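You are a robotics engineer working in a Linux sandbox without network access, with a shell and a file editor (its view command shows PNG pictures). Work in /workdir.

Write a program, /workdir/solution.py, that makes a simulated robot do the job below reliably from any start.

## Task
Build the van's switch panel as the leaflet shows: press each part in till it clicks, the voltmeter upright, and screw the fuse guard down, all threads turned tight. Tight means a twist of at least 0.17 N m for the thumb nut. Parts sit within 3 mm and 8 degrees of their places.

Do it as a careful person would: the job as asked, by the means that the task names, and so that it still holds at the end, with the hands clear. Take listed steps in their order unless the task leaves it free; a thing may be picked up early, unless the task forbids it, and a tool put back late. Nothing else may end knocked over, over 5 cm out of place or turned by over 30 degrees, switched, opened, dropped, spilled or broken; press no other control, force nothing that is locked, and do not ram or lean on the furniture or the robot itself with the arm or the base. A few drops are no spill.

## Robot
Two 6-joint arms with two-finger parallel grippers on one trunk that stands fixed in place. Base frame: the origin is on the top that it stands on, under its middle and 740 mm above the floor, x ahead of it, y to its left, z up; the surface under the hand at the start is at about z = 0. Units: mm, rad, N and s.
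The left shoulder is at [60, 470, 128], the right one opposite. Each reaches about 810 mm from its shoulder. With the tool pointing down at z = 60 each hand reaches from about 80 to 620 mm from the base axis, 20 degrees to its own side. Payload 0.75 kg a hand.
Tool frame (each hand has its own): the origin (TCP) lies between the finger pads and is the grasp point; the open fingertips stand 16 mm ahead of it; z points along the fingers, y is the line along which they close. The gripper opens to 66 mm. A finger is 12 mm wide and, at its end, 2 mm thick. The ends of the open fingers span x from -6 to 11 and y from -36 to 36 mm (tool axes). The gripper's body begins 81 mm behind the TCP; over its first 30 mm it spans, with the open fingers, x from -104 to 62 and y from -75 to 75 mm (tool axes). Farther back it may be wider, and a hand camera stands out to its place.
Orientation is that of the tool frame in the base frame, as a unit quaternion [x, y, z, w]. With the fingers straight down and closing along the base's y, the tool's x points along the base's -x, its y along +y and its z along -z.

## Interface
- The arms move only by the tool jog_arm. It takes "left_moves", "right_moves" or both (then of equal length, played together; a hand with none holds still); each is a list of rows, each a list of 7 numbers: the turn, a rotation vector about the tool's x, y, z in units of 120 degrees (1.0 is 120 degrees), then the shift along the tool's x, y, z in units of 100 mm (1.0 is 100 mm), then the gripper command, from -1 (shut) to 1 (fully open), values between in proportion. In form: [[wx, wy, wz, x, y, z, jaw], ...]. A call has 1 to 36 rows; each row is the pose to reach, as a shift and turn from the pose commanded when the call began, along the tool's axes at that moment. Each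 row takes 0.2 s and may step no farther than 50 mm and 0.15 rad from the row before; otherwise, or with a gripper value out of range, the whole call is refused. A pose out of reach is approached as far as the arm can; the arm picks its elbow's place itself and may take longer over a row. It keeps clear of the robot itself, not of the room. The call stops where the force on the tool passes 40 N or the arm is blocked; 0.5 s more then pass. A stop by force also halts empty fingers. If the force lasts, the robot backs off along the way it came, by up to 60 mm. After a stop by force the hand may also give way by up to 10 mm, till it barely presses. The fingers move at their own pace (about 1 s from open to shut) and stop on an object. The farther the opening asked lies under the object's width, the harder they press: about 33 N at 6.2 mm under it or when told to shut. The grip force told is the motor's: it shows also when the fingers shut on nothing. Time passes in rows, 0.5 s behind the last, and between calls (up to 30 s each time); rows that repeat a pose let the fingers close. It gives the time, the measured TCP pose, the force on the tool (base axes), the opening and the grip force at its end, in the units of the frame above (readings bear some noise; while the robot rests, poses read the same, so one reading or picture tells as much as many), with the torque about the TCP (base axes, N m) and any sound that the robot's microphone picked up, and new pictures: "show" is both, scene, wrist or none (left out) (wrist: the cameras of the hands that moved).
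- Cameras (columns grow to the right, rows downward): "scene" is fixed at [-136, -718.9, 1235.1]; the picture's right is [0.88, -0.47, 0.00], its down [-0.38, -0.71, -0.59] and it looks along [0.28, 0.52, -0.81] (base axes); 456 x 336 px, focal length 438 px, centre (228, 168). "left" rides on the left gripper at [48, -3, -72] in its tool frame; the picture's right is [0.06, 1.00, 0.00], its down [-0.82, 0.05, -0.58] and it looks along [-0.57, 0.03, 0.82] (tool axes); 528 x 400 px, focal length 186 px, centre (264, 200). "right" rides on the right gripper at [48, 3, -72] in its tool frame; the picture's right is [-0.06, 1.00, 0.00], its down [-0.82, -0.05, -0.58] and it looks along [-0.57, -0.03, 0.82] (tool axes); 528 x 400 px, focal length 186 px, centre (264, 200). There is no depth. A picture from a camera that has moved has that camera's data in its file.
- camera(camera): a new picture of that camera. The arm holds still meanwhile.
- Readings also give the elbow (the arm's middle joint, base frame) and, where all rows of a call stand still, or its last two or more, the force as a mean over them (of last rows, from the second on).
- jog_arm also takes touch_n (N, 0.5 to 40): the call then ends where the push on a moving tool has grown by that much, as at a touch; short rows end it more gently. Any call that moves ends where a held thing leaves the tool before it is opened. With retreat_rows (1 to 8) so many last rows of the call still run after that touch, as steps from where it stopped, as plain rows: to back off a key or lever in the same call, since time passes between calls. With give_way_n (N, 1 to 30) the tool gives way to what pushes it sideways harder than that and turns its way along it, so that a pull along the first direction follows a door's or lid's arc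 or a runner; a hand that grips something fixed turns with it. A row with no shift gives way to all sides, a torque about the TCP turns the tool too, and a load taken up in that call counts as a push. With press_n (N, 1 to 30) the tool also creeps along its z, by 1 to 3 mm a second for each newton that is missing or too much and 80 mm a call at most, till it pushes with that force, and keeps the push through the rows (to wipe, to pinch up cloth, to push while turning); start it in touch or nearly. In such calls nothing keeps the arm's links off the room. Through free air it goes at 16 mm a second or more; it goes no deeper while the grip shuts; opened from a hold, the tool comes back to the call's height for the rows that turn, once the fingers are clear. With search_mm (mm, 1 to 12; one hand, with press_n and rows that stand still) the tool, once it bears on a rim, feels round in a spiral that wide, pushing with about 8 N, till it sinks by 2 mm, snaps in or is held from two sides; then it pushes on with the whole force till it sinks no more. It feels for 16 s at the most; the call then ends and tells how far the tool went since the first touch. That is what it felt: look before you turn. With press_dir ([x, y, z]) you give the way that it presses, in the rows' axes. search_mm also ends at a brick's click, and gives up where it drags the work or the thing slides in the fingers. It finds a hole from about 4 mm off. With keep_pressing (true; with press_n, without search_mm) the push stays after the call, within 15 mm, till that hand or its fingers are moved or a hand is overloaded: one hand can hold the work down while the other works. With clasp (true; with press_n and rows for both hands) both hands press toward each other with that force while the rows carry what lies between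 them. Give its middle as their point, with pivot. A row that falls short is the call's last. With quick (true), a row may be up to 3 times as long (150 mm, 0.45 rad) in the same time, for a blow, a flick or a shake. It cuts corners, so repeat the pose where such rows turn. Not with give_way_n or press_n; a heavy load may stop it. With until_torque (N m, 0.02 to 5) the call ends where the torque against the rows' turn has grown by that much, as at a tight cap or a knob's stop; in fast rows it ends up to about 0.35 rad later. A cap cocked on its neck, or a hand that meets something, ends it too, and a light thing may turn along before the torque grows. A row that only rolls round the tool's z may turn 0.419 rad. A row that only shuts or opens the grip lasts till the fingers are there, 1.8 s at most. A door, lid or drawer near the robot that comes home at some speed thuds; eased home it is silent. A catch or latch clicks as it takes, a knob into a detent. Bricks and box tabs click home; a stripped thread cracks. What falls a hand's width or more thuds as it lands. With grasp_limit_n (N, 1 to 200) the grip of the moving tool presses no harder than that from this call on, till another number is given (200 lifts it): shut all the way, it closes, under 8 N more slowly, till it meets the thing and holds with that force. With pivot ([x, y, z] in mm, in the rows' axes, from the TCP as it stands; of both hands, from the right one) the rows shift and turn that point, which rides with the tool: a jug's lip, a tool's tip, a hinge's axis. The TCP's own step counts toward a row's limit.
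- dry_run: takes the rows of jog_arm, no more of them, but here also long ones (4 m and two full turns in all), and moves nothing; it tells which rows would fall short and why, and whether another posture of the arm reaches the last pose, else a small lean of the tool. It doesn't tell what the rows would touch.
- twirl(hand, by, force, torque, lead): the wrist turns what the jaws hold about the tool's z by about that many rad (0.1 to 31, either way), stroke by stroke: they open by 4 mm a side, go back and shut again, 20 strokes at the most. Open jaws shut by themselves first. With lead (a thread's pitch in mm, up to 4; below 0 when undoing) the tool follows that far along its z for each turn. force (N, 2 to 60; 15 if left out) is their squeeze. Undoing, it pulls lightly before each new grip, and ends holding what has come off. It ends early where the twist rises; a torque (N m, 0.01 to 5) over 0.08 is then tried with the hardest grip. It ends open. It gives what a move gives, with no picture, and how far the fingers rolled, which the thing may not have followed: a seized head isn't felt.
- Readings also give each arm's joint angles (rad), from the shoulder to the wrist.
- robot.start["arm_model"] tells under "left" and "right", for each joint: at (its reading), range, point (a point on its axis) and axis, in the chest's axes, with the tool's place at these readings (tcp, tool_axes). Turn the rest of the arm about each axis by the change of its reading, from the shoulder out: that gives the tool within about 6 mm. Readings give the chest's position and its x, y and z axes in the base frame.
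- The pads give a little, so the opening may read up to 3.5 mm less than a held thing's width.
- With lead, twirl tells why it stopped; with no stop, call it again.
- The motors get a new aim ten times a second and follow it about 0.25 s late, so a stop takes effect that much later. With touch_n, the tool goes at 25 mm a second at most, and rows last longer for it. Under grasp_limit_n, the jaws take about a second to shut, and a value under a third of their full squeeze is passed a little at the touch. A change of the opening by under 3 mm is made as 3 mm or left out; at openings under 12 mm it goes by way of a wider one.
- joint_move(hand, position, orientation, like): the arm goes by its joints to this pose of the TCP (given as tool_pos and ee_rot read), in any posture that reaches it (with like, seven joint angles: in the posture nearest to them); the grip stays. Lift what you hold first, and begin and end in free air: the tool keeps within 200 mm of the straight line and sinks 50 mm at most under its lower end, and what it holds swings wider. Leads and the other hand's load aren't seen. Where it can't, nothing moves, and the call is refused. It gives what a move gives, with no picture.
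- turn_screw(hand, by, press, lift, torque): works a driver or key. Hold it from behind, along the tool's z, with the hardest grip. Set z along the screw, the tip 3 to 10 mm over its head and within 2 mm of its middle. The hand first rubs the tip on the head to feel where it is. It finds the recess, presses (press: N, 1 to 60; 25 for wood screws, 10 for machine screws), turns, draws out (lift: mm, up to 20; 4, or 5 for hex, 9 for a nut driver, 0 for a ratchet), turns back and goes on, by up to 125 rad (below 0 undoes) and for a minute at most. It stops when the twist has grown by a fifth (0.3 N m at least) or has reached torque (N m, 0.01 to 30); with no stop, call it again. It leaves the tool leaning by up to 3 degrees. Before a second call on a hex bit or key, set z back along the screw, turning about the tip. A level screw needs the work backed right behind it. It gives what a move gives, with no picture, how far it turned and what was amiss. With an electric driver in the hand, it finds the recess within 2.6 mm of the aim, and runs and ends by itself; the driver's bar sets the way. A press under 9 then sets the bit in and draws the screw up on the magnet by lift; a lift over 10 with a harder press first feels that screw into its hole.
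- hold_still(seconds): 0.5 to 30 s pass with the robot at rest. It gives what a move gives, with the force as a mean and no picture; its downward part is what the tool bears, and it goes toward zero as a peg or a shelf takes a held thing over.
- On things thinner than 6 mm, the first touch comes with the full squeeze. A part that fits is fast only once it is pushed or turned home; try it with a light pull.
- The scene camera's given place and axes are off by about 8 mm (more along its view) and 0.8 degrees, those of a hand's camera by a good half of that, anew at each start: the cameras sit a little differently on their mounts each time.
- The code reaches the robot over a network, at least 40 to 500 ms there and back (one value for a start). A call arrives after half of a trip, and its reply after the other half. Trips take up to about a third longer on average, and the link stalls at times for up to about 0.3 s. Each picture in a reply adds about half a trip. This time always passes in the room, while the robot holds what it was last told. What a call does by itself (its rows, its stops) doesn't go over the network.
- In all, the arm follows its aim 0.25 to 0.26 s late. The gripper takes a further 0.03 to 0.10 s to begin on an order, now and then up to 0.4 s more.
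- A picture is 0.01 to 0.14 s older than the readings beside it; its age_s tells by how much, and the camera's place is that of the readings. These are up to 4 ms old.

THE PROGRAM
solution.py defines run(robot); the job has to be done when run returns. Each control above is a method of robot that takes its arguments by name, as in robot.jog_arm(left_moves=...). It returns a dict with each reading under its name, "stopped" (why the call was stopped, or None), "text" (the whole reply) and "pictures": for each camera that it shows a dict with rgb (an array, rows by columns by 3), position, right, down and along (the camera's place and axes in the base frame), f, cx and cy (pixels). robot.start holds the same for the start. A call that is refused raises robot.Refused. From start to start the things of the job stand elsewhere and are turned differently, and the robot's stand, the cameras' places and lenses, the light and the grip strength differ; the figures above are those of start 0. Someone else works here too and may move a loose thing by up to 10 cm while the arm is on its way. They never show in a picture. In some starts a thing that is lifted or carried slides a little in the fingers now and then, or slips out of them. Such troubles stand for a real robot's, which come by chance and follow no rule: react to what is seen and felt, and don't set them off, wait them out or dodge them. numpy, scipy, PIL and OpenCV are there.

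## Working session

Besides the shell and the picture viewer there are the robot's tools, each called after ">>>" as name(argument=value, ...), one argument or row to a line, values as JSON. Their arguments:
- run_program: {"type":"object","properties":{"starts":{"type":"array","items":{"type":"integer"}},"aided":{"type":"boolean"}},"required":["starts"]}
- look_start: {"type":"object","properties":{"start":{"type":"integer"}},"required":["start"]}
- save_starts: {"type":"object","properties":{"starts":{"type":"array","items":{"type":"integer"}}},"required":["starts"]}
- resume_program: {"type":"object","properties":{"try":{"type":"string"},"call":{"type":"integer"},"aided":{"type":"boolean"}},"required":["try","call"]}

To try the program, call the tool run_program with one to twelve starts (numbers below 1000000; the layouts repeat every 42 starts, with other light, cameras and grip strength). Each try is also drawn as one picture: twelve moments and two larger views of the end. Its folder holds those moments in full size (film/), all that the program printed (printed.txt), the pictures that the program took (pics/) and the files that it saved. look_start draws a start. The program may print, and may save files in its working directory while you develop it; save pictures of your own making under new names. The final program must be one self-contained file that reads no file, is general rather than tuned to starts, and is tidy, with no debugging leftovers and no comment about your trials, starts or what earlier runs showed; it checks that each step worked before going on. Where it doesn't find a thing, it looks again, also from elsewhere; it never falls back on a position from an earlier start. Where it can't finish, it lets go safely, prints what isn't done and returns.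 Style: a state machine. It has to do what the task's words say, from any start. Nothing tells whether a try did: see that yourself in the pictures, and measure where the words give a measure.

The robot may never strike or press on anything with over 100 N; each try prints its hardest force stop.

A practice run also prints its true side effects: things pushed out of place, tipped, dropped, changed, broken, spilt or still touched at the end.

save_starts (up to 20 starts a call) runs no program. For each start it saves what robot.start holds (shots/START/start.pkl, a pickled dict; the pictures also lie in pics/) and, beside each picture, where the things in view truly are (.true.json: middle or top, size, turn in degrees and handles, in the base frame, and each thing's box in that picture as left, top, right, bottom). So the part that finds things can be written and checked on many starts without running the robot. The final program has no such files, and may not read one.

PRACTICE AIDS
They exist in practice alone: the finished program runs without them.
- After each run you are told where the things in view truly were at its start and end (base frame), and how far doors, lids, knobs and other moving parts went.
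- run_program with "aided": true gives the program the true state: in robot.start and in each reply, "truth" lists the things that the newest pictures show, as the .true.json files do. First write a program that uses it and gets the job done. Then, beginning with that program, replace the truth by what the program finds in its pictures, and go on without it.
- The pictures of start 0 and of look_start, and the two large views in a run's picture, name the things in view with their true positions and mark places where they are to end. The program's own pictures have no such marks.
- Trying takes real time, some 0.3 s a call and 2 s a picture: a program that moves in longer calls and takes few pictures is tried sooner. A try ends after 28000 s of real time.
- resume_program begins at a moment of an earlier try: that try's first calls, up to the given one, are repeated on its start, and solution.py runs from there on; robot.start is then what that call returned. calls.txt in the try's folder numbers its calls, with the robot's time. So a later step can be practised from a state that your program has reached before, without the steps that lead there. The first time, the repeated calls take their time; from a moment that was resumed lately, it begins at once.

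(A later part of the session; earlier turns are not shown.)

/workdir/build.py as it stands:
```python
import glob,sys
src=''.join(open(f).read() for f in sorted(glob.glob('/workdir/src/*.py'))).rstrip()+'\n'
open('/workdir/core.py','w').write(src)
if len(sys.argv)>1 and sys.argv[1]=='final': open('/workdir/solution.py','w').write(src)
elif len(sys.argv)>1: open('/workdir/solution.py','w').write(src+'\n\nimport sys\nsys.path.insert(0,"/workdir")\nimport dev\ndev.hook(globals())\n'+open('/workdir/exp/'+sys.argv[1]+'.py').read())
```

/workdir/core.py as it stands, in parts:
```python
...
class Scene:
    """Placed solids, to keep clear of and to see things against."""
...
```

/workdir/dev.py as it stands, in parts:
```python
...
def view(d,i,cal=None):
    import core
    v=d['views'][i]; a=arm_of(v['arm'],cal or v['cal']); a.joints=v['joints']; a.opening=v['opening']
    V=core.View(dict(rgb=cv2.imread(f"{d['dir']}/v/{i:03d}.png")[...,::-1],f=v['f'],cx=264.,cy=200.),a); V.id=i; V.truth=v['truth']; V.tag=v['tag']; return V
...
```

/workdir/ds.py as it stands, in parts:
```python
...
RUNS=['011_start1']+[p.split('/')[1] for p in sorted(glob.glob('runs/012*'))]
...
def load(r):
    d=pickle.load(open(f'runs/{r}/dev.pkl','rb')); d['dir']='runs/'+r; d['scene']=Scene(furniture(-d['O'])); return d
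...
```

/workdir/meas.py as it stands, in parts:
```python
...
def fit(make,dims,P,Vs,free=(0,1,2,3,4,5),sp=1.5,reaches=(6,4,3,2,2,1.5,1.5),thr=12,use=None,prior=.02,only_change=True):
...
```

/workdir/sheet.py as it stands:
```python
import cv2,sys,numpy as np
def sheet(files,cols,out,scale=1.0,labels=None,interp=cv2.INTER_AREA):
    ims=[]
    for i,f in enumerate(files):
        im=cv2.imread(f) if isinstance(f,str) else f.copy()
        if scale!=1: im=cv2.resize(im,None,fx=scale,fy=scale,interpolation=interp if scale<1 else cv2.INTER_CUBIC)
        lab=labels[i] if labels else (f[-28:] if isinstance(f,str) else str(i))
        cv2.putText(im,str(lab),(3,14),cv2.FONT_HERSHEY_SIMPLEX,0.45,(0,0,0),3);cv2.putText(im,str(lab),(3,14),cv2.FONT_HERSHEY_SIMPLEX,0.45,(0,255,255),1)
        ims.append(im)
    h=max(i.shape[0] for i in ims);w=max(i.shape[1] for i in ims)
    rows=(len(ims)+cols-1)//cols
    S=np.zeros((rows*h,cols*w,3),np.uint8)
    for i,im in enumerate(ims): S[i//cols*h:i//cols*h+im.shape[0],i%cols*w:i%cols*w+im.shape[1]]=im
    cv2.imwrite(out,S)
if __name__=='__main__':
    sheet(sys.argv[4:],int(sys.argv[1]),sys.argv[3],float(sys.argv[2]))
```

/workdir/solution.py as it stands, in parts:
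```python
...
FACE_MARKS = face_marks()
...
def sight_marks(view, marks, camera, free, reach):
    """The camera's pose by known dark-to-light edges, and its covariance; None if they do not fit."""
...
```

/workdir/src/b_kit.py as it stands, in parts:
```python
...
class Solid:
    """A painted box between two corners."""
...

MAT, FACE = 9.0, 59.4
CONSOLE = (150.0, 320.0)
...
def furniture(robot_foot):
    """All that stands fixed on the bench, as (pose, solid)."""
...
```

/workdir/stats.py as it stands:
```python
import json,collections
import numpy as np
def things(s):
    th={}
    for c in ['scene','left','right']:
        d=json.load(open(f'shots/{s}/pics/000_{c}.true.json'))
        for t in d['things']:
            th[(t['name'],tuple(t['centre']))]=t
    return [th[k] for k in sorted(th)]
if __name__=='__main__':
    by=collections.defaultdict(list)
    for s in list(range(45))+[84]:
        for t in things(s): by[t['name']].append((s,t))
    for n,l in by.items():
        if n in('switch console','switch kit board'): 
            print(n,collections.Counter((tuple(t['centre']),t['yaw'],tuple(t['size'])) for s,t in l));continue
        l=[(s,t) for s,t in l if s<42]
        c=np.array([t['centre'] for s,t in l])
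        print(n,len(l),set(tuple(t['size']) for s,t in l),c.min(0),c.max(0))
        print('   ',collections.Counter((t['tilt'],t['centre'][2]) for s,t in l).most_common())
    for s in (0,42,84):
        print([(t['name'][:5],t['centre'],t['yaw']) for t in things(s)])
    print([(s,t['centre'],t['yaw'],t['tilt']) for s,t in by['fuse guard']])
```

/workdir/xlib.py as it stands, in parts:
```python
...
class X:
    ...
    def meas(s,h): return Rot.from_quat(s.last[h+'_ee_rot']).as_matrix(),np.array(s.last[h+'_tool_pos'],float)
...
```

```bash
cd /workdir && cat ds.py t9.py t10.py meas.py; cat runs/012_start2/log.txt; cat runs/010*/log.txt | head -5; python3 - <<'E'
import stats
for s in (0,2):
    for t in stats.things(s): print(s,t) if isinstance(t,dict) else print(s,t)
E
```

```text
import dev,pickle,glob,numpy as np,cv2,itertools
from core import *
RUNS=['011_start1']+[p.split('/')[1] for p in sorted(glob.glob('runs/012*'))]
NAMES={'rocker module':'rocker','blade fuse':'fuse','voltmeter':'voltmeter','charging module':'charger','outlet module':'outlet','dimmer knob':'knob','thumb nut':'left nut','fuse guard':'guard'}
def load(r):
    d=pickle.load(open(f'runs/{r}/dev.pkl','rb')); d['dir']='runs/'+r; d['scene']=Scene(furniture(-d['O'])); return d
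def groups(d):
    for k,g in itertools.groupby([v for v in d['views'] if not isinstance(v['tag'],str)],key=lambda v:(v['tag'][0],tuple(v['tag'][1]))):
        g=list(g)
        if k[0] not in NAMES: continue
        now=[t for t in g[-1]['truth'] if t['name']==k[0] and length(np.array(t['centre'])-d['O']-k[1])<2]
        if now: yield NAMES[k[0]],np.array(k[1],float),now[0],[v['id'] for v in g]
def draw(part,P,look,half=None,size=120):
    from crop import crop
    import copy
    V=copy.copy(look.view); V.rgb=look.rgb.clip(0,255); im,f=crop(V,P[:3,3],half or 1.15*length(part.half[1:] if part.round else part.half),size); im=(255*(im/255.)**.7).astype(np.uint8)
    eye=(inverse(P)@V.camera)[:3,3]; pts=np.vstack([s.edges(eye,1.5)[0] for s in part.solids]); pts=pts[(1-first_hit(part.solids,eye,pts-eye)[1])*length(eye)<.5]
    for p in f(V.project(carry(P,pts))): cv2.circle(im,tuple(np.round(p*16).astype(int)),7,(0,255,0) if 'red' in part.name or 'orange' in part.name else (0,0,255),-1,cv2.LINE_AA,4)
    return im
from ds import *
import time,sys
from sheet import sheet
K=kit(); res=[]; rng=np.random.default_rng(0)
for r in RUNS[int(sys.argv[1]):int(sys.argv[2])]:
    d=load(r)
    for name,c,t,ids in groups(d):
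        if name=='guard': continue
        t0=time.time(); looks=[Look(dev.view(d,i),d['scene']) for i in ids]; t1=time.time()
        parts=[p for p in K if name in p.name]
        spot=c+rng.normal(size=3)*3
        if len(parts)>1: parts.sort(key=lambda p:-sum(np.maximum(v[[s.paint not in('black','steel') for s in p.solids].index(True)],0).sum() for v in Match(p,spot,looks).values))
        p=parts[0]; P,q=fit_near(p,spot,looks); mis=refine(p,P,looks,(1.5,))[1]
        res.append((r,p.name,ids,P,q,mis,P[:3,3]-c,lean(P[:3,2]),t['tilt'],t['yaw'],[draw(p,P,l) for l in looks],t1-t0,time.time()-t1))
pickle.dump(res,open(f'/tmp/fit{sys.argv[1]}.pkl','wb'))
from ds import *
from sheet import sheet
res=pickle.load(open('/tmp/fit0.pkl','rb'))+pickle.load(open('/tmp/fit5.pkl','rb'))
print(len(res),np.mean([r[-2:] for r in res],0))
for k in('rocker','fuse','voltmeter','charger','outlet','knob','nut'):
    R=[r for r in res if k in r[1]]; e=np.array([r[6] for r in R]); t=np.array([r[7]-r[8] for r in R]); q=np.array([r[4] for r in R])
    print(k,len(R),'med',np.median(e,0),'mad',1.5*np.median(abs(e-np.median(e,0)),0),'tilt',np.percentile(t,[10,50,90]),'q',np.percentile(q,[0,10,50]),'mis',np.median([r[5] for r in R]).round(2))
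bad=[r for r in res if length(r[6])>2 or abs(r[7]-r[8])>4.5 or r[4]<.4]
for r in bad[:30]: print(r[0],r[1],r[2],r[6],round(r[7]),r[8],round(r[4],2),round(r[5],2))
if bad: sheet([im for r in bad[:28] for im in (r[10]*3)[:3]],12,'view/a.png',1,[f'{r[0][9:]} {r[1][:9]}' if i==0 else '' for r in bad[:28] for i in range(3)])
"""fit pose+dims of a parametric solid model to edges in several views"""
import dev,cv2,numpy as np
from core import *
from crop import crop
from sheet import sheet
def visible(solids,eye,pts):
    i,dep=first_hit(solids,eye,pts-eye); return dep>1-.6/np.linalg.norm(pts-eye,axis=1)
def marks(solids,V,P,sp,use=None):
    C=inverse(V.camera)@P; eye=inverse(C)[:3,3]; out=[]
    for k,s in enumerate(solids):
        if use is not None and k not in use: continue
        p,a=s.edges(eye,sp)
        if not len(p): continue
        m=visible(solids,eye,p); p,a=p[m],a[m]
        out.append((k,(p-s.middle)/s.half,a))
    return out,C
def fit(make,dims,P,Vs,free=(0,1,2,3,4,5),sp=1.5,reaches=(6,4,3,2,2,1.5,1.5),thr=12,use=None,prior=.02,only_change=True):
    dims=np.array(dims,float); d0=dims.copy()
    for w in reaches:
        S=make(dims); obs=[]
        for V in Vs:
            ms,C=marks(S,V,P,sp,use)
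            for k,u,a in ms:
                if not len(u): continue
                px,t,n=V.across(carry(C,S[k].middle+u*S[k].half),a@C[:3,:3].T)
                st,b,af=profiles(V.rgb,px,t,n,w); off,h=strongest(st,np.linalg.norm(af-b,axis=-1),w)
                g=(h>thr)&(profiles(V.free,px,t,n,w)[1].min(1)>.99)
                if only_change:
                    cam=inverse(P)@V.camera; l=[first_hit(S,cam[:3,3],V.rays(px+e*n)@P[:3,:3])[0] for e in(-.4,.4)]; nm=np.array([s.paint for s in S]+['bg']); g&=nm[l[0]]!=nm[l[1]]
                obs.append((V,k,u[g],(px+off[:,None]*n)[g],n[g]))
        def res(x):
            e=np.zeros(6); e[list(free)]=x[:len(free)]; Q=P@nudge(e); S=make(x[len(free):])
            return np.concatenate([((V.project(carry(Q,S[k].middle+u*S[k].half))-f)*n).sum(1) for V,k,u,f,n in obs]+[prior*(x[len(free):]-d0)*(50 if w>3 else 1)])
        o=least_squares(res,np.r_[np.zeros(len(free)),dims],loss='cauchy',f_scale=w/5); e=np.zeros(6); e[list(free)]=o.x[:len(free)]; P=P@nudge(e); dims=o.x[len(free):]
    return P,dims,np.median(abs(o.fun)),len(o.fun)
def draw(S,P,Vs,half=30,size=300,sp=1.5):
    ims=[]
    for V in Vs:
        im,f=crop(V,P[:3,3],half,size); im=(255*(im/255.)**.7).astype(np.uint8)
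        for k,u,a in marks(S,V,P,sp)[0]:
            for p in f(V.project(carry(P,S[k].middle+u*S[k].half))): cv2.circle(im,tuple(np.round(p*16).astype(int)),10,(0,0,255) if S[k].paint!='red' else (0,255,0),-1,cv2.LINE_AA,4)
        ims.append(im)
    return ims
left 10 [ 0.34 -0.05  0.08 -1.52  1.23  1.7 ] [-0.2   0.33 -0.6 ] [-6.32 -0.6   9.51] [-336.22   17.85    5.41] (array([ 3.84, -0.24, 16.  ]), 64.62277836003227)
right 10 [ 0.25 -0.12 -0.05 -0.8   0.56  1.69] [ 0.08  0.08 -0.04] [-0.79  1.02  1.84] [-338.49   20.66    4.83] (array([ 3.8 ,  0.32, 16.  ]), 64.62039699727853)
0 {'name': 'blade fuse', 'centre': [237.0, 407.0, 12.0], 'size': [19.0, 5.0, 19.0], 'yaw': 142.0, 'tilt': 90, 'foot_top_z': [9.0, 14.0]}
0 {'name': 'blade fuse', 'centre': [320.0, 323.0, 12.0], 'size': [19.0, 5.0, 19.0], 'yaw': 8.0, 'tilt': 90, 'foot_top_z': [9.0, 14.0]}
0 {'name': 'blade fuse', 'centre': [411.0, 255.0, 12.0], 'size': [19.0, 5.0, 19.0], 'yaw': 69.0, 'tilt': 90, 'foot_top_z': [9.0, 14.0]}
0 {'name': 'blade fuse', 'centre': [434.0, 398.0, 12.0], 'size': [19.0, 5.0, 19.0], 'yaw': 173.0, 'tilt': 90, 'foot_top_z': [9.0, 14.0]}
0 {'name': 'charging module', 'centre': [503.0, -289.0, 17.0], 'size': [36.0, 36.0, 34.0], 'yaw': -89.0, 'tilt': 80, 'foot_top_z': [-11.0, 44.0], 'box': [253, 200, 272, 223]}
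0 {'name': 'dimmer knob', 'centre': [326.0, -374.0, 17.0], 'size': [24.0, 24.0, 16.0], 'yaw': -8.0, 'tilt': 0, 'foot_top_z': [9.0, 25.0], 'box': [183, 106, 203, 126]}
0 {'name': 'fuse guard', 'centre': [406.0, -302.0, 18.0], 'size': [205.0, 26.0, 18.0], 'yaw': 93.0, 'tilt': 0, 'foot_top_z': [9.0, 27.0], 'box': [188, 150, 313, 179]}
0 {'name': 'outlet module', 'centre': [199.0, -198.0, 26.0], 'size': [36.0, 36.0, 34.0], 'yaw': 79.0, 'tilt': 0, 'foot_top_z': [9.0, 43.0]}
0 {'name': 'rocker module', 'centre': [175.0, 180.0, 16.0], 'size': [24.0, 44.0, 34.0], 'yaw': -172.0, 'tilt': 108, 'foot_top_z': [-1.0, 33.0]}
0 {'name': 'rocker module', 'centre': [180.0, 392.0, 17.0], 'size': [24.0, 44.0, 34.0], 'yaw': 173.0, 'tilt': 59, 'foot_top_z': [-2.0, 36.0]}
0 {'name': 'rocker module', 'centre': [196.0, 271.0, 21.0], 'size': [24.0, 44.0, 34.0], 'yaw': -17.0, 'tilt': 84, 'foot_top_z': [7.0, 34.0]}
0 {'name': 'rocker module', 'centre': [374.0, 304.0, 21.0], 'size': [24.0, 44.0, 34.0], 'yaw': 13.0, 'tilt': 84, 'foot_top_z': [7.0, 34.0]}
0 {'name': 'switch console', 'centre': [340.0, -20.0, 45.0], 'size': [320.0, 150.0, 71.0], 'yaw': -90.0, 'tilt': 0, 'foot_top_z': [9.0, 80.0], 'box': [323, 30, 528, 176]}
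0 {'name': 'thumb nut', 'centre': [286.0, -456.0, 12.0], 'size': [25.0, 25.0, 13.0], 'yaw': -33.0, 'tilt': 50, 'foot_top_z': [-6.0, 29.0], 'box': [118, 76, 136, 99]}
0 {'name': 'thumb nut', 'centre': [345.0, -316.0, 16.0], 'size': [25.0, 25.0, 13.0], 'yaw': 87.0, 'tilt': 0, 'foot_top_z': [9.0, 22.0], 'box': [226, 117, 244, 137]}
0 {'name': 'voltmeter', 'centre': [216.0, -268.0, 26.0], 'size': [36.0, 36.0, 34.0], 'yaw': -161.0, 'tilt': 0, 'foot_top_z': [9.0, 43.0], 'box': [243, 0, 277, 18]}
2 {'name': 'blade fuse', 'centre': [381.0, 278.0, 12.0], 'size': [19.0, 5.0, 19.0], 'yaw': -102.0, 'tilt': 90, 'foot_top_z': [9.0, 14.0]}
2 {'name': 'blade fuse', 'centre': [395.0, 378.0, 12.0], 'size': [19.0, 5.0, 19.0], 'yaw': 118.0, 'tilt': 90, 'foot_top_z': [9.0, 14.0]}
2 {'name': 'blade fuse', 'centre': [400.0, 207.0, 12.0], 'size': [19.0, 5.0, 19.0], 'yaw': -24.0, 'tilt': 90, 'foot_top_z': [9.0, 14.0], 'box': [506, 146, 527, 160]}
2 {'name': 'blade fuse', 'centre': [467.0, 233.0, 12.0], 'size': [19.0, 5.0, 19.0], 'yaw': -54.0, 'tilt': 90, 'foot_top_z': [9.0, 14.0], 'box': [499, 182, 516, 192]}
2 {'name': 'charging module', 'centre': [333.0, -322.0, 26.0], 'size': [36.0, 36.0, 34.0], 'yaw': 10.0, 'tilt': 0, 'foot_top_z': [9.0, 43.0], 'box': [160, 126, 191, 153]}
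2 {'name': 'dimmer knob', 'centre': [238.0, -226.0, 17.0], 'size': [24.0, 24.0, 16.0], 'yaw': 5.0, 'tilt': 0, 'foot_top_z': [9.0, 25.0], 'box': [219, 39, 240, 65]}
2 {'name': 'fuse guard', 'centre': [405.0, -330.0, 18.0], 'size': [205.0, 26.0, 18.0], 'yaw': -88.0, 'tilt': 0, 'foot_top_z': [9.0, 27.0], 'box': [129, 164, 248, 186]}
2 {'name': 'outlet module', 'centre': [193.0, -298.0, 26.0], 'size': [36.0, 36.0, 34.0], 'yaw': 95.0, 'tilt': 0, 'foot_top_z': [9.0, 43.0], 'box': [129, 0, 174, 27]}
2 {'name': 'rocker module', 'centre': [195.0, 183.0, 20.0], 'size': [24.0, 44.0, 34.0], 'yaw': -168.0, 'tilt': 83, 'foot_top_z': [6.0, 35.0]}
2 {'name': 'rocker module', 'centre': [206.0, -40.0, 21.0], 'size': [24.0, 44.0, 34.0], 'yaw': 111.0, 'tilt': 84, 'foot_top_z': [7.0, 34.0], 'box': [377, 0, 423, 27]}
2 {'name': 'rocker module', 'centre': [255.0, 424.0, 17.0], 'size': [24.0, 44.0, 34.0], 'yaw': 101.0, 'tilt': 60, 'foot_top_z': [-2.0, 36.0]}
2 {'name': 'rocker module', 'centre': [303.0, 280.0, 21.0], 'size': [24.0, 44.0, 34.0], 'yaw': -175.0, 'tilt': 84, 'foot_top_z': [7.0, 34.0]}
2 {'name': 'switch console', 'centre': [340.0, -20.0, 45.0], 'size': [320.0, 150.0, 71.0], 'yaw': -90.0, 'tilt': 0, 'foot_top_z': [9.0, 80.0], 'box': [268, 50, 528, 189]}
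2 {'name': 'thumb nut', 'centre': [198.0, -115.0, 16.0], 'size': [25.0, 25.0, 13.0], 'yaw': -90.0, 'tilt': 0, 'foot_top_z': [9.0, 22.0], 'box': [312, 0, 336, 12]}
2 {'name': 'thumb nut', 'centre': [225.0, -166.0, 16.0], 'size': [25.0, 25.0, 13.0], 'yaw': -131.0, 'tilt': 0, 'foot_top_z': [9.0, 22.0], 'box': [267, 17, 289, 47]}
2 {'name': 'voltmeter', 'centre': [267.0, -303.0, 26.0], 'size': [36.0, 36.0, 34.0], 'yaw': -16.0, 'tilt': 0, 'foot_top_z': [9.0, 43.0], 'box': [154, 69, 190, 103]}cat: 'runs/010*/log.txt': No such file or directory
```

```bash
cd /workdir && export OMP_NUM_THREADS=1 && cat > t11.py <<'E'
from ds import *
import meas
for r in RUNS[:5]:
    d=load(r)
    Vs=[dev.view(d,v['id'],d['cal'][v['arm']]) for v in d['views'] if v['tag']=='survey']
    def make(x): return [Solid('mat',(x[0],x[1]),(x[2]-.1,x[2]),(x[3],x[4])),Solid('w',(150,320),(9,59.4))]
    P,dims,m,n=meas.fit(make,[280,860,12,-10,0],np.eye(4),Vs,free=(),sp=6,reaches=(10,8,6,4,3,2,2,1.5),use=[0],prior=.002)
    print(r,dims,m,n,[d['cal'][a][2] for a in('left','right')])
E
python3 t11.py; python3 t10.py | head -8
```

```text
011_start1 [277.37 860.36  16.51 -11.17   1.46] 0.28482772660207034 1986 [array([-343.91,   16.65,    5.4 ]), array([-332.84,   20.11,    4.56])]
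012_start10 [281.72 861.59  14.27 -10.78   1.4 ] 0.3035150864188213 2134 [array([-338.75,   70.67,    6.12]), array([-335.97,   72.41,    4.26])]
012_start11 [279.93 861.36  14.79 -11.4    0.85] 0.3102784398900124 2408 [array([-342.16,   17.19,    5.58]), array([-340.82,   22.86,    5.47])]
012_start12 [280.56 864.02  14.29  -9.23  -0.5 ] 0.2348279706638835 2347 [array([-338.65,   21.74,    5.58]), array([-332.3 ,   20.87,    3.79])]
012_start2 [281.52 860.29  14.36 -10.52   0.47] 0.3286481730563837 2411 [array([-336.22,   17.85,    5.41]), array([-338.49,   20.66,    4.83])]
138 [0.13 0.19]
rocker 43 med [-0.69 -0.    5.69] mad [1.12 0.68 0.7 ] tilt [-2.9  -1.59 -0.54] q [0.85 0.87 0.9 ] mis 0.33
fuse 41 med [-0.61 -0.06  5.97] mad [1.21 0.89 0.63] tilt [-90.    -0.9    1.13] q [0.   0.54 0.85] mis 0.26
voltmeter 9 med [-0.19  0.18  6.4 ] mad [1.   0.59 0.29] tilt [ 0.25  0.57 17.54] q [0.35 0.41 0.72] mis 0.36
charger 9 med [-0.21  0.16  6.62] mad [1.3  0.2  0.16] tilt [0.44 0.73 1.  ] q [0.7  0.72 0.74] mis 0.38
outlet 9 med [-0.5  -0.53 11.04] mad [0.47 0.56 0.48] tilt [169.45 170.3  172.12] q [0.63 0.67 0.72] mis 0.44
knob 9 med [-0.24  0.17  5.93] mad [0.73 0.26 0.84] tilt [-0.44  0.41  1.35] q [0.   0.68 0.89] mis 0.2
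nut 18 med [0.1  0.13 5.97] mad [1.14 0.53 0.28] tilt [0.11 0.98 2.45] q [0.69 0.8  0.88] mis 0.27
```

```bash
cd /workdir && export OMP_NUM_THREADS=1 && cat > t11.py <<'E'
from ds import *
import meas
d=dev.load('010'); print(d.keys(),[ (v['id'],v['tag']) for v in d['views']][::6],[d['cal'][a][2] for a in('left','right')] if 'cal' in d else [d['views'][i]['cal'][2] for i in (0,30,-1)])
Vs=[dev.view(d,v['id'],d['cal'][v['arm']] if 'cal' in d else None) for v in d['views']]
def make(x): return [Solid('mat',(x[0],x[1]),(x[2]-.1,x[2]),(x[3],x[4])),Solid('w',(150,320),(9,59.4))]
for z in (4,9,14):
    P,dims,m,n=meas.fit(make,[280,860,z,-10,0],np.eye(4),Vs[::2],free=(),sp=6,reaches=(10,8,6,4,3,2,2,1.5),use=[0],prior=.002)
    print(dims,m,n)
E
python3 t11.py; cat exp/geo.py
```

```text
dict_keys(['views', 'cal', 'O', 'dir']) [(0, 'cal'), (6, 'cal'), (12, 'cal'), (18, 'cal'), (24, 'finger'), (30, 'hand'), (36, ('fuse guard', array([  66., -282.,   18.]), 93.0, 0)), (42, ('rocker module', array([-144.,  291.,   21.]), -17.0, 84)), (48, ('blade fuse', array([ 71., 275.,  12.]), 69.0, 90)), (54, ('voltmeter', array([-124., -248.,   26.]), -161.0, 0)), (60, ('charging module', array([ 163., -269.,   17.]), -89.0, 80)), (66, ('outlet module', array([-141., -178.,   26.]), 79.0, 0)), (72, ('dimmer knob', array([ -14., -354.,   17.]), -8.0, 0)), (78, ('thumb nut', array([   5., -296.,   16.]), 87.0, 0)), (84, ('thumb nut', array([ -54., -436.,   12.]), -33.0, 50))] [array([-342.02,   21.46,   -0.51]), array([-339.77,   21.22,    0.44])]
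[279.73 859.38   9.22 -10.17  -0.31] 0.30787644346405674 2988
[279.73 859.36   9.22 -10.17  -0.31] 0.3018025018841271 2995
[279.69 859.26   9.25 -10.16  -0.28] 0.28760985320298227 2969
exec(open('/workdir/exp/common.py').read())
def run(robot):
    robot=dev.Rec(robot); arms=startup(robot); L,R=arms['left'],arms['right']
    th=robot.start['truth']; O=np.array([t['centre'] for t in th if t['name']=='switch console'][0])*[1,1,0]
    try:
        for a in(L,R):
            dev.tag('finger'); goto(a,shift(20,a.side*90,110)@turn_deg(2,-90*a.side)@DOWN,False)
            for o in(66,50,35,20,0): a.set_jaw(o); a.send([a.aim]*3,look=True)
            a.set_jaw(66); goto(a,shift(-110,a.side*400,230)@DOWN,False)
        dev.tag('hand')
        goto(R,shift(-50,-130,260)@turn_deg(0,80)@turn_deg(2,-90)@DOWN,False)
        for yaw in(0,-45,-90,-180):
            goto(L,shift(-50,70,170)@turn_deg(2,yaw)@DOWN,False); R.look()
        goto(L,shift(-110,400,230)@DOWN,False); goto(R,shift(-110,-400,230)@DOWN,False)
        seen=set()
        for t in th:
            key=(t['name'],t['tilt']>45)
            if 'switch' in t['name'] or key in seen or (t['name'] in('rocker module','blade fuse') and t['tilt'] not in (84,90)): continue
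            seen.add(key); c=np.array(t['centre'])-O; a=L if c[1]>0 else R; dev.tag((t['name'],c,t['yaw'],t['tilt']))
            if t['name']=='fuse guard': c=carry(shift(*c)@turn_deg(2,t['yaw']),(85,0,0))
            goto(a,shift(c[0],c[1],170)@DOWN,False)
            for yaw,tilt in((0,-15),(0,25),(60,10),(120,15),(-60,20),(-120,10)):
                T=shift(*c)@turn_deg(2,yaw)@turn_deg(1,-tilt)@DOWN@shift(-10,0,-55); goto(a,T)
            goto(a,shift(c[0],c[1],170)@DOWN,False); goto(a,shift(-110,a.side*400,230)@DOWN,False)
    finally: dev.save(cal=cals(arms),O=O)
```

```bash
cd /workdir && export OMP_NUM_THREADS=1 && cat > t11.py <<'E'
from ds import *
import meas
d=dev.load('010')
Vs=[dev.view(d,v['id'],d['cal'][v['arm']]) for v in d['views'][:20]]
def make(x): return [Solid('mat',(x[0],x[1]),(x[2]-.1,x[2]),(x[3],x[4]))]
for z in (54,59):
    P,dims,m,n=meas.fit(make,[150,320,z,0,0],np.eye(4),Vs,free=(),sp=6,reaches=(10,8,6,4,3,2,2,1.5),use=[0],prior=.002)
    print(dims,m,n)
for V in Vs[::3]:
    f=sight_marks(V,FACE_MARKS,V.camera,V.free,14); print(None if f is None else (f[0]-V.camera)[:3,3])
E
python3 t11.py; grep -n "FACE" runs/010*/solution.py | head -3; ls runs/010*; grep -rn "59.4" *.py | grep -v "^core\|^solution" | head
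```

```text
[150.14 320.22  53.34   0.02  -0.04] 0.139150388470708 1446
[150.14 320.22  53.34   0.01  -0.04] 0.13876941697964795 1450
[-0.    0.13  5.9 ]
[0.17 0.1  6.19]
[0.02 0.01 5.96]
[-0.41 -0.01  5.65]
[-0.66  0.22  5.96]
[-0.17 -0.25  6.32]
[-0.13 -0.02  5.88]
179:MAT, FACE = 9.0, 48.0
278:                          FACE, bright_side * nx, bright_side * ny, 0])
283:    return [[x + diameter / 2 * np.cos(a), y + diameter / 2 * np.sin(a), FACE, np.cos(a), np.sin(a), 0]
calls.txt
dev.pkl
film
film.png
pics
printed.txt
solution.py
v
```

```bash
cd /workdir && export OMP_NUM_THREADS=1 && sed -i 's/^MAT, FACE = 9.0, 59.4/MAT, FACE = 9.0, 53.7/' src/b_kit.py && python3 - <<'E'
s=open('ds.py').read()
s=s.replace("d['scene']=Scene(furniture(-d['O'])); return d","""d['scene']=Scene(furniture(-d['O']))
    for v in d['views']: v['cal']=(*v['cal'][:2],v['cal'][2]-(0,0,5.7),v['cal'][3])
    for a in d['cal']: c=d['cal'][a]; d['cal'][a]=(*c[:2],c[2]-(0,0,5.7),c[3])
    return d""")
open('ds.py','w').write(s)
E
python3 build.py && (python3 t9.py 0 5 & python3 t9.py 5 11; wait) && python3 t10.py
```

```text
138 [0.13 0.18]
rocker 43 med [-0.59 -0.01  0.03] mad [1.22 0.73 0.61] tilt [-2.55 -1.47 -0.53] q [0.86 0.88 0.9 ] mis 0.33
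fuse 41 med [-0.57 -0.13  0.27] mad [1.53 0.78 0.58] tilt [-90.    -0.81   1.27] q [0.   0.64 0.86] mis 0.25
voltmeter 9 med [0.02 0.18 0.66] mad [0.67 0.22 0.1 ] tilt [ 0.32  0.48 19.97] q [0.37 0.43 0.7 ] mis 0.42
charger 9 med [-0.27  0.17  0.92] mad [1.2  0.21 0.18] tilt [0.39 0.67 0.91] q [0.72 0.72 0.74] mis 0.37
outlet 9 med [-0.88 -0.36  5.75] mad [0.59 0.43 0.45] tilt [168.79 171.27 171.86] q [0.64 0.68 0.73] mis 0.43
knob 9 med [-0.23  0.16 -0.19] mad [0.77 0.24 0.74] tilt [-0.29  0.56 38.47] q [0.   0.68 0.89] mis 0.21
nut 18 med [0.07 0.13 0.28] mad [1.06 0.53 0.27] tilt [-0.08  0.94  2.93] q [0.69 0.8  0.87] mis 0.26
011_start1 green rocker [34, 35, 36] [-1.94  0.53 -0.99] 82 84 0.9 0.36
011_start1 outlet [72, 73, 74] [ 1.11 -0.89  5.61] 172 0 0.74 0.46
011_start1 left nut [81, 82, 83] [2.25 0.77 0.3 ] 50 49 0.87 0.24
012_start10 green rocker [35, 36, 37] [-2.92  1.6  -0.28] 82 84 0.91 0.34
012_start10 red fuse [44, 45, 46] [-2.63  0.98 -0.1 ] 88 90 0.88 0.25
012_start10 brown fuse [47, 48, 49] [-2.14  1.03  0.1 ] 89 90 0.89 0.27
012_start10 outlet [75, 76, 77] [-0.88 -0.36  5.55] 171 0 0.74 0.43
012_start11 blue rocker [33, 34, 35] [-2.14 -0.64 -0.67] 82 84 0.89 0.36
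012_start11 red fuse [51, 52, 53] [-2.62 -0.65 -0.54] 91 90 0.81 0.21
012_start11 voltmeter [70, 71, 72] [-1.06  0.57  0.66] 81 81 0.37 0.29
012_start11 outlet [76, 77, 78] [-1.27 -0.07  6.79] 172 0 0.73 0.53
012_start12 blue fuse [48, 49, 50] [ 0.5   0.49 -6.81] 1 180 0.67 0.25
012_start12 knob [51, 52, 53] [-0.07  0.45 -0.47] 179 0 0.94 0.24
012_start12 outlet [79, 80, 81] [-0.81 -0.85  5.53] 171 0 0.71 0.39
012_start2 outlet [76, 77, 78] [-0.06 -0.6   6.31] 171 0 0.64 0.43
012_start3 yellow rocker [30, 31, 32] [-2.78 -0.56 -0.75] 82 84 0.89 0.43
012_start3 brown fuse [48, 49, 50] [-2.61  0.84 -1.15] 90 90 0.9 0.25
012_start3 blue fuse [51, 52, 53] [-3.05  0.01 -1.26] 89 90 0.9 0.22
012_start3 voltmeter [70, 71, 72] [ 5.17  1.37 -0.92] 101 81 0.64 0.42
012_start3 charger [73, 74, 75] [-2.74  0.56  0.81] 1 0 0.74 0.37
012_start3 outlet [76, 77, 78] [-1.82 -0.14  6.2 ] 171 0 0.71 0.5
012_start3 knob [79, 80, 81] [-3.48  0.32 -0.56] 3 0 0.84 0.26
012_start3 left nut [82, 83, 84] [-1.25  0.77  3.51] 170 0 0.82 0.29
012_start4 red fuse [42, 43, 44] [ 0.46 -6.53  0.09] 75 90 0.43 0.26
012_start4 brown fuse [45, 46, 47] [-0.36 -0.55 -6.35] 1 180 0.81 0.25
012_start4 blue fuse [48, 49, 50] [-0.7   1.8  -3.53] 24 117 0.74 0.18
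012_start5 voltmeter [70, 71, 72] [ 0.37  0.18 -3.23] 102 81 0.45 0.56
012_start5 charger [73, 74, 75] [1.64 0.21 1.28] 1 0 0.79 0.37
012_start5 outlet [76, 77, 78] [ 1.04 -1.19  5.75] 171 0 0.75 0.42
012_start7 green rocker [33, 34, 35] [ 1.67  1.17 -0.91] 80 82 0.93 0.29
```

View /workdir/view/a.png

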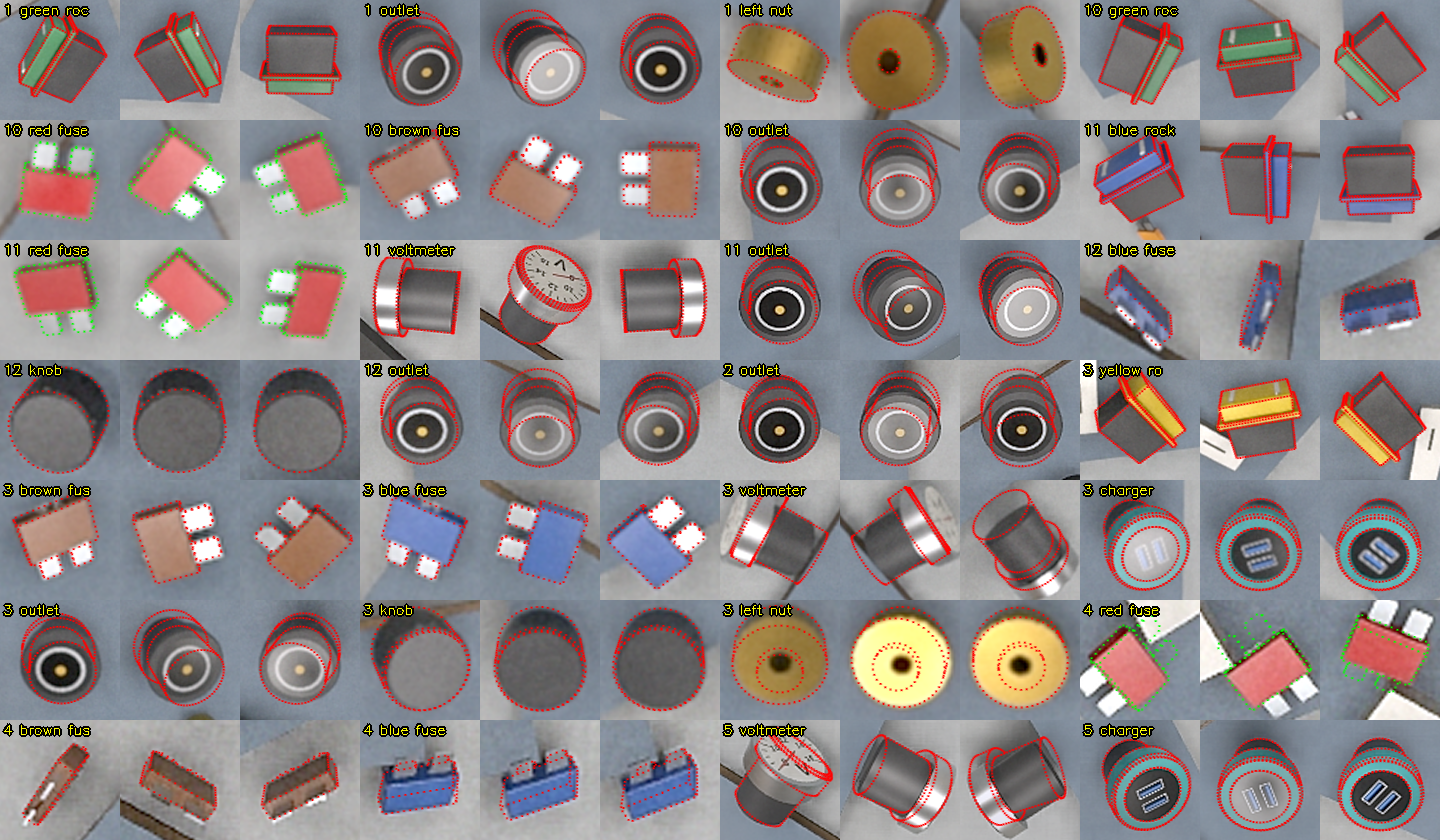

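```bash
cd /workdir && python3 - <<'E'
import stats,collections
C=collections.defaultdict(collections.Counter); N=collections.Counter()
for s in range(42):
    for t in stats.things(s):
        if 'tilt' in t: C[t['name']][(t['tilt'],int(t['centre'][2]))]+=1; N[t['name']]+=1
for k,c in C.items(): print(k,N[k],sorted(c.items()))
E
```

```text
blade fuse 162 [((59, 7), 1), ((90, 3), 11), ((90, 7), 1), ((90, 12), 139), ((100, 8), 1), ((111, 10), 1), ((115, 10), 1), ((117, 7), 2), ((117, 10), 1), ((121, 7), 1), ((128, 9), 1), ((180, 10), 2)]
charging module 41 [((0, 26), 33), ((80, 17), 3), ((81, 16), 5)]
dimmer knob 42 [((0, 17), 30), ((25, 12), 1), ((28, 13), 2), ((29, 13), 1), ((30, 13), 1), ((31, 13), 2), ((32, 13), 1), ((34, 13), 1), ((90, 12), 3)]
fuse guard 41 [((0, 18), 34), ((5, 17), 3), ((5, 18), 3), ((8, 17), 1)]
outlet module 41 [((0, 26), 33), ((80, 17), 1), ((81, 16), 7)]
rocker module 167 [((0, 26), 2), ((59, 17), 2), ((60, 17), 1), ((61, 17), 1), ((62, 17), 1), ((64, 18), 1), ((68, 18), 1), ((70, 15), 2), ((71, 18), 1), ((72, 18), 1), ((74, 19), 1), ((77, 18), 1), ((80, 17), 1), ((81, 18), 1), ((82, 17), 2), ((83, 20), 1), ((84, 21), 138), ((90, 20), 1), ((95, 17), 2), ((95, 18), 1), ((104, 18), 1), ((106, 19), 1), ((107, 16), 1), ((108, 16), 1), ((108, 19), 1)]
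switch console 41 [((0, 45), 41)]
thumb nut 84 [((0, 16), 68), ((21, 9), 1), ((22, 9), 2), ((23, 9), 1), ((24, 9), 1), ((25, 9), 2), ((39, 10), 1), ((40, 10), 1), ((40, 11), 1), ((42, 11), 1), ((49, 12), 2), ((50, 12), 1), ((90, 12), 2)]
voltmeter 42 [((0, 26), 29), ((80, 17), 1), ((81, 16), 12)]
switch kit board 8 [((0, 11), 8)]
switch panel leaflet 1 [((0, 133), 1)]
```

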